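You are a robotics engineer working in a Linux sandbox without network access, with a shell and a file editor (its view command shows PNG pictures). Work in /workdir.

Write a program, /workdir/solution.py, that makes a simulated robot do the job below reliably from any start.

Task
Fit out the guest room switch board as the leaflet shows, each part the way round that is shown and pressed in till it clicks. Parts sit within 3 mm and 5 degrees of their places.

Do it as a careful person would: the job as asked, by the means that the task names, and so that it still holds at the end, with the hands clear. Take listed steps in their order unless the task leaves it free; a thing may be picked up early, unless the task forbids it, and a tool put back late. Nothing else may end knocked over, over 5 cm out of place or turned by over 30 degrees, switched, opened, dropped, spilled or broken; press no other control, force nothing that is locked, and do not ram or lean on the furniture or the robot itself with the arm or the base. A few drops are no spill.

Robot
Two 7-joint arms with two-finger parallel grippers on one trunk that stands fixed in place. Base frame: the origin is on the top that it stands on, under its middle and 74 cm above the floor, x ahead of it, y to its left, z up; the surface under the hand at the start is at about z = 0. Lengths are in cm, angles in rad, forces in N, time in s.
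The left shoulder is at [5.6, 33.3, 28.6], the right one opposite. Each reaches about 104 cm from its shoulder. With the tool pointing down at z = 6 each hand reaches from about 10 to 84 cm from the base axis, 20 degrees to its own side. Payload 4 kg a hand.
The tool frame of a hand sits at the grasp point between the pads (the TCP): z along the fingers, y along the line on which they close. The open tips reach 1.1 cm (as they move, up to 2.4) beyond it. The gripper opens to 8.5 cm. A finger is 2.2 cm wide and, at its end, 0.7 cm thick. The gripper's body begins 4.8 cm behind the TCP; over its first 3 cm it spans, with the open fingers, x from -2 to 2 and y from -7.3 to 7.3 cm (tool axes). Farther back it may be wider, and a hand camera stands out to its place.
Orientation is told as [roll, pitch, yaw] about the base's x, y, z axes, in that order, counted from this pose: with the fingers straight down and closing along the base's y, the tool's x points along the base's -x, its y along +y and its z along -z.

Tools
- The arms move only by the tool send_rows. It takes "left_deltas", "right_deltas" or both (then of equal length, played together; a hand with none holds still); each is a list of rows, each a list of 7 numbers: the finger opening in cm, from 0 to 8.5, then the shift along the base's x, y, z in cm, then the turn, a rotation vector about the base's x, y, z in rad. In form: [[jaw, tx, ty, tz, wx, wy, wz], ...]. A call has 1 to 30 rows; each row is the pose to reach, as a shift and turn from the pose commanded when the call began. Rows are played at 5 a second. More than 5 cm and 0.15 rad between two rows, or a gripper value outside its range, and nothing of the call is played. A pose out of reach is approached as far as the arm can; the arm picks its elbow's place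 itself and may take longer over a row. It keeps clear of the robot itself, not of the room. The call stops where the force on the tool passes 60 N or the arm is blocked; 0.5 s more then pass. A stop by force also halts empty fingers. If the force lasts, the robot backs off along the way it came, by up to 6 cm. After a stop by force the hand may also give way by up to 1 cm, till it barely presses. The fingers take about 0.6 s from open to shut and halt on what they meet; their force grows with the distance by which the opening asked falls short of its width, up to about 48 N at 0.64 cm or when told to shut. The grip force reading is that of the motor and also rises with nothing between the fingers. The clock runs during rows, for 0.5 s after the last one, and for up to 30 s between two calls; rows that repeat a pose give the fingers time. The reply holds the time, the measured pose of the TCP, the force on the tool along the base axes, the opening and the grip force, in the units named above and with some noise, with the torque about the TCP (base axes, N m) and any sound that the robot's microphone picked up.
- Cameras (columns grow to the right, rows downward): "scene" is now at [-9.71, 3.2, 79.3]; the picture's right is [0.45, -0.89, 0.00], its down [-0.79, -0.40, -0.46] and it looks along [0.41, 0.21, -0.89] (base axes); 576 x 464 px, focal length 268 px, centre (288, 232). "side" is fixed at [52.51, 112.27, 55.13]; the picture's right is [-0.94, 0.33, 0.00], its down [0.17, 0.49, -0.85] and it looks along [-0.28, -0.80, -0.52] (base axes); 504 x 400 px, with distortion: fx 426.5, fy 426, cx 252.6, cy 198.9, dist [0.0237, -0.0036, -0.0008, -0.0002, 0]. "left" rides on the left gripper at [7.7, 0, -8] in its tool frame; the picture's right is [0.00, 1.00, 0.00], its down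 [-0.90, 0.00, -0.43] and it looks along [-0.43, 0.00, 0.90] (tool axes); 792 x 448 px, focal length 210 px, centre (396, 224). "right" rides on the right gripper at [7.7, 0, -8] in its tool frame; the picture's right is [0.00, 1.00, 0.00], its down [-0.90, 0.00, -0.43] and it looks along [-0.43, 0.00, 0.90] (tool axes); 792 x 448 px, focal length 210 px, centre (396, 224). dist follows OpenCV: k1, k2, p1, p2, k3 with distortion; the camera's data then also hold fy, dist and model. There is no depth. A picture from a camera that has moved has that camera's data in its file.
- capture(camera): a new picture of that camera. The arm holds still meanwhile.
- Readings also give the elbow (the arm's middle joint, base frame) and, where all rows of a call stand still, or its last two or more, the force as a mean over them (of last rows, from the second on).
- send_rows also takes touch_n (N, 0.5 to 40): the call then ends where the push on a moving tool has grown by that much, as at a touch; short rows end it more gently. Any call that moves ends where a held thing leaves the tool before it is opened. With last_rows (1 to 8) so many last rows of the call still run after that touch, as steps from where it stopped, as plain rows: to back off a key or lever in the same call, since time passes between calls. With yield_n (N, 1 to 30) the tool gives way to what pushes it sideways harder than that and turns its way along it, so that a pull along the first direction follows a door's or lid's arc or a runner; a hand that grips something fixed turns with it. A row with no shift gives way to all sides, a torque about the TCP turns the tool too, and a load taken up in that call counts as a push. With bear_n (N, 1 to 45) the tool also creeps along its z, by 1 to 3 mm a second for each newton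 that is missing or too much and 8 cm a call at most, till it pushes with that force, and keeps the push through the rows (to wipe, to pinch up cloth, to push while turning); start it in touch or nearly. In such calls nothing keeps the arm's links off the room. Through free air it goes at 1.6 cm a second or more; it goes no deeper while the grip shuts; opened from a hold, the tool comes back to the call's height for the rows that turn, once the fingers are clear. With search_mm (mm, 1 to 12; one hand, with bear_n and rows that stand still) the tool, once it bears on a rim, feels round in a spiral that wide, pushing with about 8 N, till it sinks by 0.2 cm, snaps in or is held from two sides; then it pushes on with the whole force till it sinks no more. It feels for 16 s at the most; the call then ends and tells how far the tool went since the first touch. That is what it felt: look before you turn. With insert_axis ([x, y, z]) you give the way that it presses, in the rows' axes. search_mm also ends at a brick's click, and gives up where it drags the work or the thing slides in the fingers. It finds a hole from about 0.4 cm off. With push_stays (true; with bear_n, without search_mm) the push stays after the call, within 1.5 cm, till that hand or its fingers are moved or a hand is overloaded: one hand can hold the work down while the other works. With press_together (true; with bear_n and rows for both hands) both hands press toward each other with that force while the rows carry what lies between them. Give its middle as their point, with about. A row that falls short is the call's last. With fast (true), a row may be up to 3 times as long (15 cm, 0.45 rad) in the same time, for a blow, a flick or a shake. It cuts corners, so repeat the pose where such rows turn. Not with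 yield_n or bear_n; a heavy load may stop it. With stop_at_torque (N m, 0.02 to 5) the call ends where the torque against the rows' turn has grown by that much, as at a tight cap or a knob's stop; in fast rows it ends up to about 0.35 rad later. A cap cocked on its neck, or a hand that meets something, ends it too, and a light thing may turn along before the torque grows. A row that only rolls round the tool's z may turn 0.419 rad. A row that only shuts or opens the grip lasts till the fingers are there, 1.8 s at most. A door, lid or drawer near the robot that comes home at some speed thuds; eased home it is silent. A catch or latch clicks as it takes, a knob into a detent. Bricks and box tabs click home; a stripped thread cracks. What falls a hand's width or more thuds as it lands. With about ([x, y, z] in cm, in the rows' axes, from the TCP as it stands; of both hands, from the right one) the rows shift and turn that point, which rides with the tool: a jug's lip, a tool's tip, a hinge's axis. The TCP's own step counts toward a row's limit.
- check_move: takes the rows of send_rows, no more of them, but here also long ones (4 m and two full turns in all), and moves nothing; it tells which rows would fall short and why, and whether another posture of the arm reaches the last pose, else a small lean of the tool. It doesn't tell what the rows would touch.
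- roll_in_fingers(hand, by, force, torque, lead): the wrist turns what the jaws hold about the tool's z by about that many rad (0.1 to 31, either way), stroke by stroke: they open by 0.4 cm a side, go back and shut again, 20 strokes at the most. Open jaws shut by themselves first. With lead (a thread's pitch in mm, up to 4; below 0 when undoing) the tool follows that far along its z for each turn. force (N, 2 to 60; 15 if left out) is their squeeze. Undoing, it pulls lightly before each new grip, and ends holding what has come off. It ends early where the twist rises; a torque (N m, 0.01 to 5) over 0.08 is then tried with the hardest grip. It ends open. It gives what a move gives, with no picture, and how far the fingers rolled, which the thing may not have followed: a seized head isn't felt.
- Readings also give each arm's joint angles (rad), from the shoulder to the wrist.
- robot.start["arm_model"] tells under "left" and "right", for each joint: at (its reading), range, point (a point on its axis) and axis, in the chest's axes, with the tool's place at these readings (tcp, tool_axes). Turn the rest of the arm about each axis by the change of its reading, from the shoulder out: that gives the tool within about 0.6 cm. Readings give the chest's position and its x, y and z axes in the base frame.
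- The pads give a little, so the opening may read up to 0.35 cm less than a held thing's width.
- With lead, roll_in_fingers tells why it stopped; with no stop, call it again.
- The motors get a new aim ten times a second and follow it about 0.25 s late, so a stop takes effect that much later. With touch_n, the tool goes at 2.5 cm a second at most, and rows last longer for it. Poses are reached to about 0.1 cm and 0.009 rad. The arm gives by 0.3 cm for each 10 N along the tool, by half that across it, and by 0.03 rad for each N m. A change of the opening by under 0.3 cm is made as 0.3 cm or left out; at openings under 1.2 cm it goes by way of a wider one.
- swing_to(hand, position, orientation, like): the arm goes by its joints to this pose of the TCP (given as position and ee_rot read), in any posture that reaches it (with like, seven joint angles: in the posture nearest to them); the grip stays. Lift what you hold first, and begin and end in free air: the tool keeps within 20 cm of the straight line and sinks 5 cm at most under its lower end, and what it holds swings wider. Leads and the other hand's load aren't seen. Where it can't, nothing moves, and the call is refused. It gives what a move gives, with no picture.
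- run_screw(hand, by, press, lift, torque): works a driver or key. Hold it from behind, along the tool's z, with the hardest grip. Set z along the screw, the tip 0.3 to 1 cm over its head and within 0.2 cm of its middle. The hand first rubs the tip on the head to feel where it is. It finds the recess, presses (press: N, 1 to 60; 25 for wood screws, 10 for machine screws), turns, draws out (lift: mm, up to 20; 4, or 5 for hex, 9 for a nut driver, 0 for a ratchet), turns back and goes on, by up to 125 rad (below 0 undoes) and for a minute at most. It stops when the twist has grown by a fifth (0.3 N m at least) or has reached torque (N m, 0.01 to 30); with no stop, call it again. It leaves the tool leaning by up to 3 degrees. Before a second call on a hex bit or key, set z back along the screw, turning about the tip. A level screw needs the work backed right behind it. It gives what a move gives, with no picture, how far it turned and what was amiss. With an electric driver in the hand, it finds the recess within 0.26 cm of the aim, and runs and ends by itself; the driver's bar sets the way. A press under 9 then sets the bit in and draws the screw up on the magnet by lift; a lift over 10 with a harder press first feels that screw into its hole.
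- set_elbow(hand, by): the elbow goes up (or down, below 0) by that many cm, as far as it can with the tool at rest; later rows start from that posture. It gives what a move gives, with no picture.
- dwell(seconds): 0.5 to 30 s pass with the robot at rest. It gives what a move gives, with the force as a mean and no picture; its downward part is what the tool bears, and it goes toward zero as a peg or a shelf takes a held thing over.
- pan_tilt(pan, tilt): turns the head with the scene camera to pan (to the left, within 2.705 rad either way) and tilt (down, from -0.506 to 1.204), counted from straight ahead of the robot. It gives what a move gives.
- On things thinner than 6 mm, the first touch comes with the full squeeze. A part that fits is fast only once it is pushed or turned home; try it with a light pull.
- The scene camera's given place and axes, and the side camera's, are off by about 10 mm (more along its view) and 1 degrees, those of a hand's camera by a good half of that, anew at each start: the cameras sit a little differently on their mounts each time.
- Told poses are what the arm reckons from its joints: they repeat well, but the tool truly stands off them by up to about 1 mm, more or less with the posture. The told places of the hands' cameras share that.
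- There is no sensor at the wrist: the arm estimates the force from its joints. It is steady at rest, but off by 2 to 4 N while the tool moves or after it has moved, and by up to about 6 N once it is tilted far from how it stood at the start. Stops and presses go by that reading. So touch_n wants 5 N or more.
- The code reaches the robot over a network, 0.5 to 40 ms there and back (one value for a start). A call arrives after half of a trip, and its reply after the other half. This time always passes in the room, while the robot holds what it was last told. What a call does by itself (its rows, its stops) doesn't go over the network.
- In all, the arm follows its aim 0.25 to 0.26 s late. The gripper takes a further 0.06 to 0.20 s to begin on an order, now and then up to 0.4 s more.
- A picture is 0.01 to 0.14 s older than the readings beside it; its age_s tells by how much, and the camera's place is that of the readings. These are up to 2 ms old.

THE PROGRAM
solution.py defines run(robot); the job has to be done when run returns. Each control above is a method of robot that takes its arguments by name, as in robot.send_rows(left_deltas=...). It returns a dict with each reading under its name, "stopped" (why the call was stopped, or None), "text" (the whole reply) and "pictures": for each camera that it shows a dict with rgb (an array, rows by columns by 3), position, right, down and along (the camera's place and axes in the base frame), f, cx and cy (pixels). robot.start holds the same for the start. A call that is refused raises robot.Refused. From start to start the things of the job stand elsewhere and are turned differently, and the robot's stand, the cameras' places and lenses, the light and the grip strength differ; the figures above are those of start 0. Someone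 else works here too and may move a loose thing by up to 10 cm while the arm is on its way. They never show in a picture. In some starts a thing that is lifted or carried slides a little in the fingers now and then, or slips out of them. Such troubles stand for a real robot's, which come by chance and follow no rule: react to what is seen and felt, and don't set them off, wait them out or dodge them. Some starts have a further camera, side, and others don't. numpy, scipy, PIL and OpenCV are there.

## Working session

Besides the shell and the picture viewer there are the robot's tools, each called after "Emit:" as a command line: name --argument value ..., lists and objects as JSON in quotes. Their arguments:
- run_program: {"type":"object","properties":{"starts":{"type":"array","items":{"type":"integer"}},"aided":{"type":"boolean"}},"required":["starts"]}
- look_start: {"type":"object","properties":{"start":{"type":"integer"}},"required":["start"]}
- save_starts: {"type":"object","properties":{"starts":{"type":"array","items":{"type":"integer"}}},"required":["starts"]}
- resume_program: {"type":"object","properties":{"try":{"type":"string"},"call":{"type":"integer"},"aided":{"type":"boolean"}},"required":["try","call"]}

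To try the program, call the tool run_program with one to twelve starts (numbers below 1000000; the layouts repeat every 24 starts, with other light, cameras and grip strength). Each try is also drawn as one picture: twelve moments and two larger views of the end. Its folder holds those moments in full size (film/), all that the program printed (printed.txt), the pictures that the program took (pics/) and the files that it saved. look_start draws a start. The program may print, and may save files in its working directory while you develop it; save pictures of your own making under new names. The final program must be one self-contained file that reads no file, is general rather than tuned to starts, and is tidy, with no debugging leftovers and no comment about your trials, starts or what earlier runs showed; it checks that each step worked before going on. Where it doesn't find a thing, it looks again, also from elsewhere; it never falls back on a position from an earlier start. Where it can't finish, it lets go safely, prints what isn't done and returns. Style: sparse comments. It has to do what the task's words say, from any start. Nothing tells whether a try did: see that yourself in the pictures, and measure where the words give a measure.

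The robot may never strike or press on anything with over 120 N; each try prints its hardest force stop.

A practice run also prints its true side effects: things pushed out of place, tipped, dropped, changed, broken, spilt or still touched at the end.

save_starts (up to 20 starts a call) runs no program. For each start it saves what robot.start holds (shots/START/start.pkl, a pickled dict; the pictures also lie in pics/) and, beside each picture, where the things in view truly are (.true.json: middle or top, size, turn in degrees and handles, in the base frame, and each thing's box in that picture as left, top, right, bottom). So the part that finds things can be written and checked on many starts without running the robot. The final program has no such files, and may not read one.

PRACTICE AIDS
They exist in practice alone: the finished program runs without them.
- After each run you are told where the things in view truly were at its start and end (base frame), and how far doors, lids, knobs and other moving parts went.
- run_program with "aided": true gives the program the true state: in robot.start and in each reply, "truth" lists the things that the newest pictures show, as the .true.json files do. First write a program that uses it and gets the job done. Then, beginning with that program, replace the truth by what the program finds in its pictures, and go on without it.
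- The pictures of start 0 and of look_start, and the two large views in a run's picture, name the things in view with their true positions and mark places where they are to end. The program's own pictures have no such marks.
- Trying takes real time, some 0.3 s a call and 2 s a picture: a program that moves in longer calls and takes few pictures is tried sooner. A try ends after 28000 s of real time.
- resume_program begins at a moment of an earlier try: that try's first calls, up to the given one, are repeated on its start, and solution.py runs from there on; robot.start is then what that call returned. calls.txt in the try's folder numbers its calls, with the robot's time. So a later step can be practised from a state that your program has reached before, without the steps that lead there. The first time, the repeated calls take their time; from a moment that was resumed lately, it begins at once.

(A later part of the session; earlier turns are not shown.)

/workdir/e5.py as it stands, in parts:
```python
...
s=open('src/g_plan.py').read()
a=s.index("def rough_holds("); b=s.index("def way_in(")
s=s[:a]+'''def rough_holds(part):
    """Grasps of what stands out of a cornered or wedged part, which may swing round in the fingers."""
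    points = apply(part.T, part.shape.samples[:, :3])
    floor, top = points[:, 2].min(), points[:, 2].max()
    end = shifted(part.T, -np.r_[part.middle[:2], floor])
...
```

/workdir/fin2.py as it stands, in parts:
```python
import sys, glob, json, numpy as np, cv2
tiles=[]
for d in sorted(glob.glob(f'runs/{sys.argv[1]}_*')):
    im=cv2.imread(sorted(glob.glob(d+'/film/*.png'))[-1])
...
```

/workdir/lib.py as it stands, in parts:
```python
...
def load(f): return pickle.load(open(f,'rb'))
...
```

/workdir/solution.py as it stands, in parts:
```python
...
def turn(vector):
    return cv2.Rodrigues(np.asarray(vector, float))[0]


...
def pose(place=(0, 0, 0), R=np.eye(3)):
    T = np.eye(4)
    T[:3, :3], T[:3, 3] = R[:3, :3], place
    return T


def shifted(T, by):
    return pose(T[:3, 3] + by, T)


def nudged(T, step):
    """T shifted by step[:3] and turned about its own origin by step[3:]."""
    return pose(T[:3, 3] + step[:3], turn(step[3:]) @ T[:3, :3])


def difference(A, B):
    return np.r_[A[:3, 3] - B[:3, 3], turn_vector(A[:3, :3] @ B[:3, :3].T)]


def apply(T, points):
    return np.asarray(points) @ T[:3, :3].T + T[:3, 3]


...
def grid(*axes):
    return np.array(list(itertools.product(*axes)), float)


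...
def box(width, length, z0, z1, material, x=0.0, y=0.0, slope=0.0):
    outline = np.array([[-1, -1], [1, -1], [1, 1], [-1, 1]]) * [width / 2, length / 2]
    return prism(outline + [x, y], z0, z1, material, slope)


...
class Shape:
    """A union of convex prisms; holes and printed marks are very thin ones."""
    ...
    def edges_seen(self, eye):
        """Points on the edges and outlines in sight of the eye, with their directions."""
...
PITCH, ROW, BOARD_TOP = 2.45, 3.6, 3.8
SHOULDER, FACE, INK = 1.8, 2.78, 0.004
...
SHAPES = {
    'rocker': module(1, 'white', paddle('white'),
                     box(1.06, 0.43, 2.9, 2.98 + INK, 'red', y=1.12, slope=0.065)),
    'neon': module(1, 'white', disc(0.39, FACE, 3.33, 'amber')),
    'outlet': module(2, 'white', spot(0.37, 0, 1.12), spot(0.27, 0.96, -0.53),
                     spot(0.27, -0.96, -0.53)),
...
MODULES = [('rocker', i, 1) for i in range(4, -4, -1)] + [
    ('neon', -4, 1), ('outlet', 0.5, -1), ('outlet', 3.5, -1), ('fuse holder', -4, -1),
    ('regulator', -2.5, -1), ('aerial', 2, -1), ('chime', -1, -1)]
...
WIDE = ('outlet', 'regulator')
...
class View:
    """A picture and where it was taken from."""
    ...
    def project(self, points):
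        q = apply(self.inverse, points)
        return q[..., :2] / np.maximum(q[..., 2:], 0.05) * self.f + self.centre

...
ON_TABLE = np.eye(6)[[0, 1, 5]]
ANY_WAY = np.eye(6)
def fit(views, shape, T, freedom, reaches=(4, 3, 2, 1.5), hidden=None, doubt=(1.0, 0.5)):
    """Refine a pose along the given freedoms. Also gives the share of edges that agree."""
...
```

View /workdir/v/a.png

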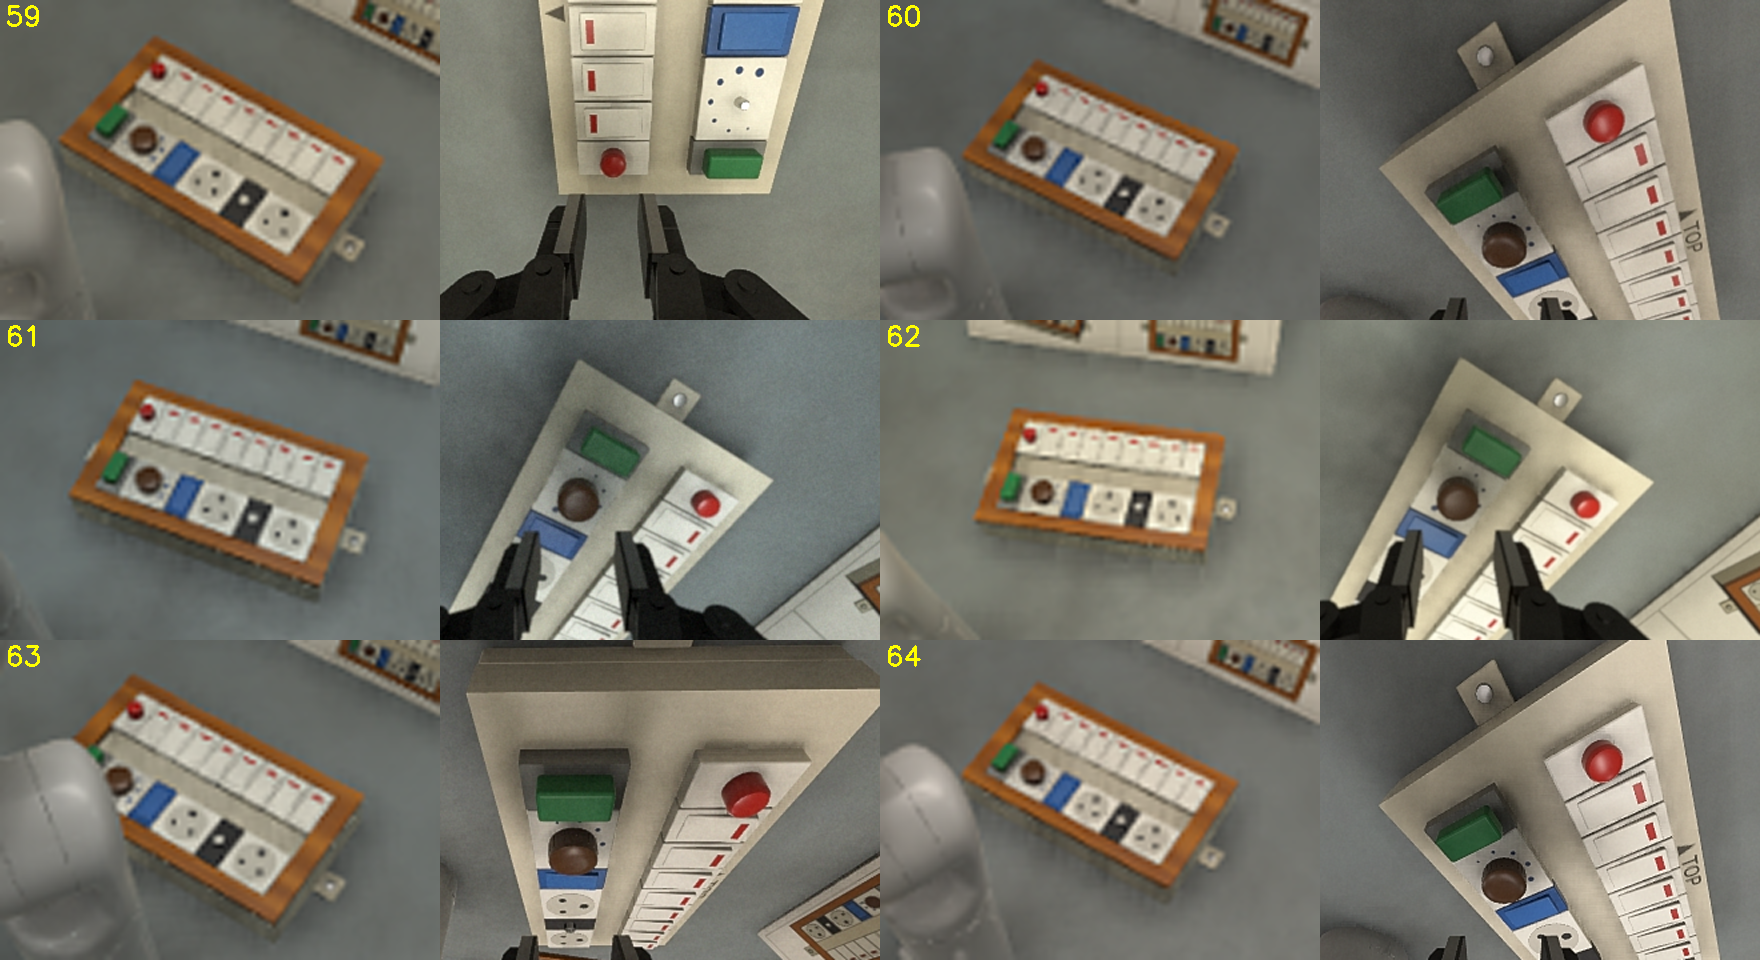

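```bash
cd /workdir; python3 - <<'E'
import cv2, numpy as np
ims=[cv2.imread(f'runs/024_start64/pics/{n}_left.png')[:330,130:660] for n in (811,815,821)]
cv2.imwrite('v/b.png',np.hstack(ims))
E
cat > meas.py <<'E'
import glob, json, sys
import solution as s
from solution import *
AT={52:(30.02,31.98),54:(30,21.98),55:(30.03,26.98),56:(30,21.98),57:(30.03,31.98),58:(30.03,31.98),59:(30.02,31.98),60:(30.03,31.98),61:(30,21.98),62:(30,21.98),63:(25.02,36.98),64:(30,32.0)}
seats=[(k,pose([i*PITCH,r*ROW,-SHOULDER])) for k,i,r in MODULES]
FULL=Shape(box(26.2,15,-BOARD_TOP,0,'cream'),*[box(2.33+PITCH*(k in WIDE),4.46,0,FACE-SHOULDER,{'aerial':'black','fuse holder':'grey','chime':'blue'}.get(k,'white'),i*PITCH,r*ROW) for k,i,r in MODULES],spacing=0.3)
rng=np.random.default_rng(1)
for d in sorted(glob.glob('runs/02[34]_*')):
    n=int(d.split('start')[1]); B=pose([*AT[n],BOARD_TOP],turn(-Z*np.pi/2))
    for p in sorted(glob.glob(d+'/pics/*.png'),key=lambda s:int(s.split('/')[-1].split('_')[0]))[::-1][:20]:
        q=cv2.imread(p); f=cv2.GaussianBlur(q,(0,0),1).astype(float)+10
        g=((f[...,1]/f[...,2]>1.4)&(f[...,1]/f[...,0]>1.25)); r=((f[...,2]/f[...,1]>1.8)&(f[...,0]/f[...,1]>0.8))
        if g.sum()>600 and r.sum()>80: break
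    pic=json.load(open(p[:-4]+'.json')); pic['rgb']=q[...,::-1].copy(); v=View(pic)
    T,ag=max((fit([v],FULL,nudged(B,np.r_[rng.normal(0,.5,3),0,0,0]),ANY_WAY,(10,8,6,4,3,2,1.5),doubt=(2,.1)) for _ in range(25)),key=lambda r:r[1])
    out=f'{n} board ag {ag:.2f}'
    for k,h,z in (('carrier','fuse holder',1.9),('lens','neon',2.8)):
        S=T@shifted(dict(seats)[h],z*Z); P,a=fit([v],SHAPES[k],S,ON_TABLE,(8,6,4,3,2,1.5)); e=difference(P,S)
        out+=f' | {k} {10*norm(e[:3]):.1f} mm'+(f' {np.degrees(norm(e[3:])):.1f} deg' if k=='carrier' else '')+f' ag {a:.2f}'
    print(out,flush=True)
E
PYTHONDONTWRITEBYTECODE=1 timeout 500 python3 meas.py; ls runs/024_start64/film
```

```text
52 board ag 0.57 | carrier 5.6 mm 12.8 deg ag 0.41 | lens 0.2 mm ag 0.93
54 board ag 0.89 | carrier 5.3 mm 0.6 deg ag 0.43 | lens 0.3 mm ag 0.91
55 board ag 0.85 | carrier 0.2 mm 0.2 deg ag 0.83 | lens 0.0 mm ag 0.84
56 board ag 0.61 | carrier 1.7 mm 6.8 deg ag 0.51 | lens 0.5 mm ag 0.83
57 board ag 0.85 | carrier 0.4 mm 0.0 deg ag 0.86 | lens 0.2 mm ag 0.78
58 board ag 0.75 | carrier 0.2 mm 0.2 deg ag 0.87 | lens 0.3 mm ag 0.88
59 board ag 0.86 | carrier 0.1 mm 0.5 deg ag 0.78 | lens 0.2 mm ag 0.84
60 board ag 0.77 | carrier 0.1 mm 0.1 deg ag 0.86 | lens 0.1 mm ag 0.79
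61 board ag 0.65 | carrier 2.2 mm 3.5 deg ag 0.52 | lens 0.5 mm ag 0.70
62 board ag 0.66 | carrier 2.1 mm 0.5 deg ag 0.68 | lens 0.6 mm ag 0.72
63 board ag 0.75 | carrier 0.4 mm 0.5 deg ag 0.81 | lens 0.4 mm ag 0.63
64 board ag 0.80 | carrier 0.4 mm 0.7 deg ag 0.77 | lens 0.3 mm ag 0.74
00_0s.png
01_46s.png
02_97s.png
03_123s.png
04_176s.png
05_251s.png
06_347s.png
07_477s.png
08_660s.png
09_772s.png
10_901s.png
11_1028s.png
```

View /workdir/v/b.png

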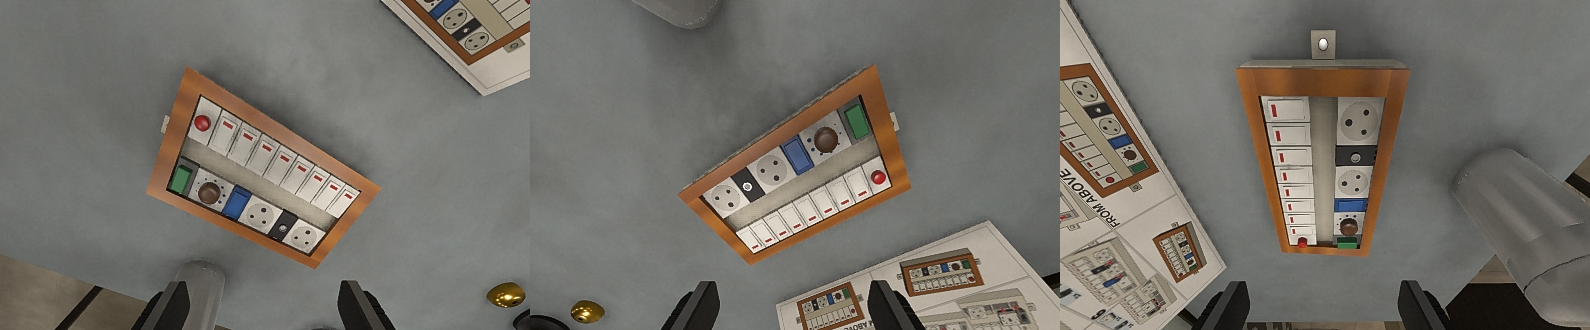

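```bash
cd /workdir && python3 - <<'E'
s=open('meas.py').read()
s=s.replace("P,a=fit([v],SHAPES[k],S,ON_TABLE,(8,6,4,3,2,1.5));","P,a=max((fit([v],SHAPES[k],nudged(S,x@ON_TABLE),ON_TABLE,(3,2,1.5)) for x in grid((-.5,-.25,0,.25,.5),(-.5,-.25,0,.25,.5),(-.2,0,.2))),key=lambda r:r[1]);")
s=s.replace("rng=np","tiles=[]\nrng=np")
s=s.replace("    print(out,flush=True)","""        if k=='carrier':
            pts=v.project(apply(S,SHAPES[k].edges_seen(apply(inv(S),v.eye))[0])); c=np.round(pts.mean(0)).astype(int)-50
            t=cv2.resize(np.pad(q,((50,50),(50,50),(0,0)))[c[1]+50:c[1]+150,c[0]+50:c[0]+150],(300,300),interpolation=cv2.INTER_CUBIC)
            for u in (pts-c+.5)*3: cv2.circle(t,tuple(u.astype(int).tolist()),1,(0,255,255),-1)
            cv2.putText(t,str(n),(5,25),0,.8,(0,0,255),2); tiles.append(t)
    print(out,flush=True)
cv2.imwrite('v/a.png',np.vstack([np.hstack(tiles[i:i+4]) for i in (0,4,8)]))""")
open('meas.py','w').write(s)
E
PYTHONDONTWRITEBYTECODE=1 timeout 550 python3 meas.py; md5sum solution.py runs/024_start64/solution.py
```

```text
52 board ag 0.57 | carrier 1.0 mm 0.6 deg ag 0.91 | lens 0.2 mm ag 0.95
54 board ag 0.89 | carrier 0.4 mm 1.0 deg ag 0.66 | lens 0.2 mm ag 0.93
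55 board ag 0.85 | carrier 0.2 mm 0.2 deg ag 0.83 | lens 0.1 mm ag 0.89
56 board ag 0.61 | carrier 0.6 mm 0.9 deg ag 0.91 | lens 0.5 mm ag 0.86
57 board ag 0.85 | carrier 0.2 mm 0.9 deg ag 0.87 | lens 0.2 mm ag 0.80
58 board ag 0.75 | carrier 0.2 mm 0.3 deg ag 0.87 | lens 0.3 mm ag 0.91
59 board ag 0.86 | carrier 0.1 mm 0.3 deg ag 0.81 | lens 0.2 mm ag 0.88
60 board ag 0.77 | carrier 0.1 mm 0.0 deg ag 0.86 | lens 0.2 mm ag 0.86
61 board ag 0.65 | carrier 1.7 mm 0.3 deg ag 0.61 | lens 0.3 mm ag 0.77
62 board ag 0.66 | carrier 2.0 mm 0.7 deg ag 0.71 | lens 0.3 mm ag 0.80
63 board ag 0.75 | carrier 0.4 mm 0.4 deg ag 0.81 | lens 0.5 mm ag 0.69
64 board ag 0.80 | carrier 0.5 mm 0.8 deg ag 0.78 | lens 0.3 mm ag 0.77
e3c683db26d24ec38295fe2c23edd8a5  solution.py
e3c683db26d24ec38295fe2c23edd8a5  runs/024_start64/solution.py
```

View /workdir/v/a.png

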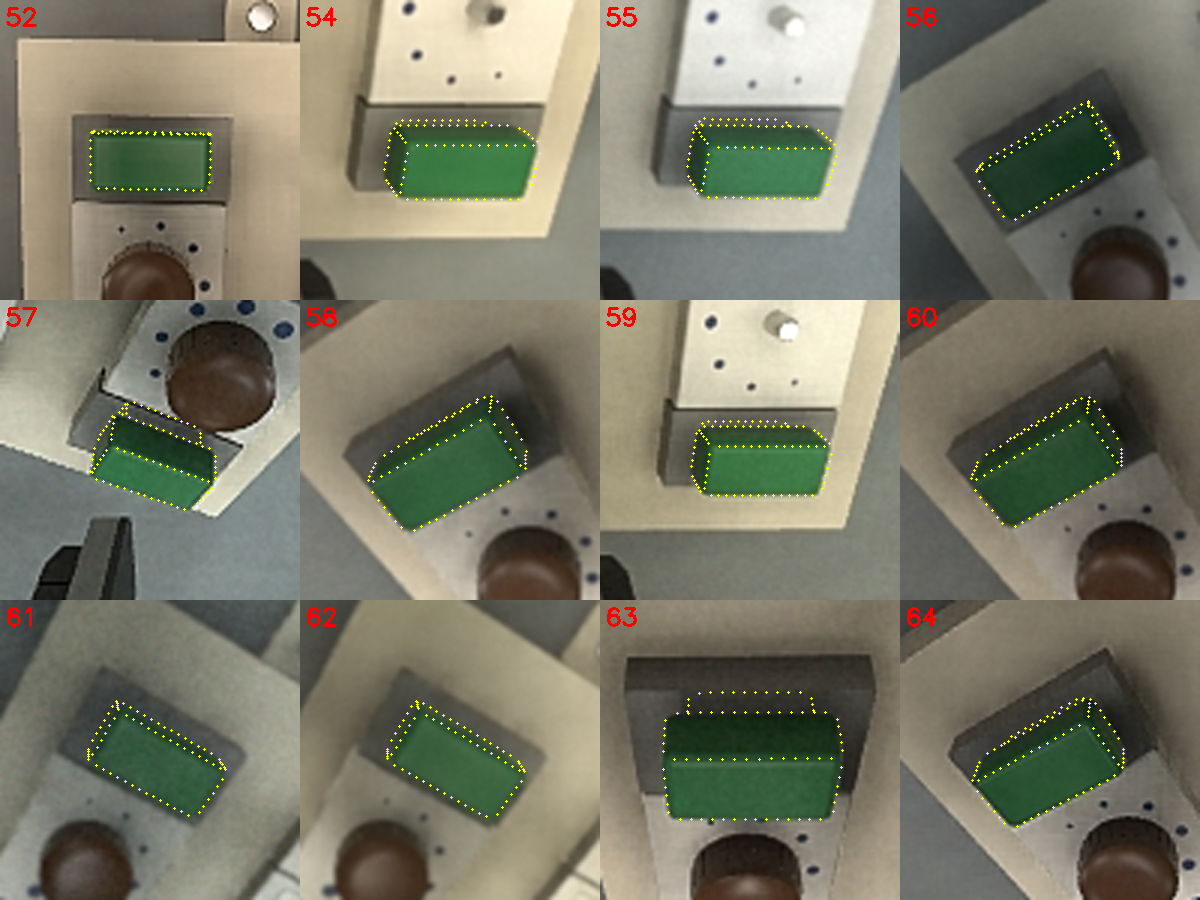

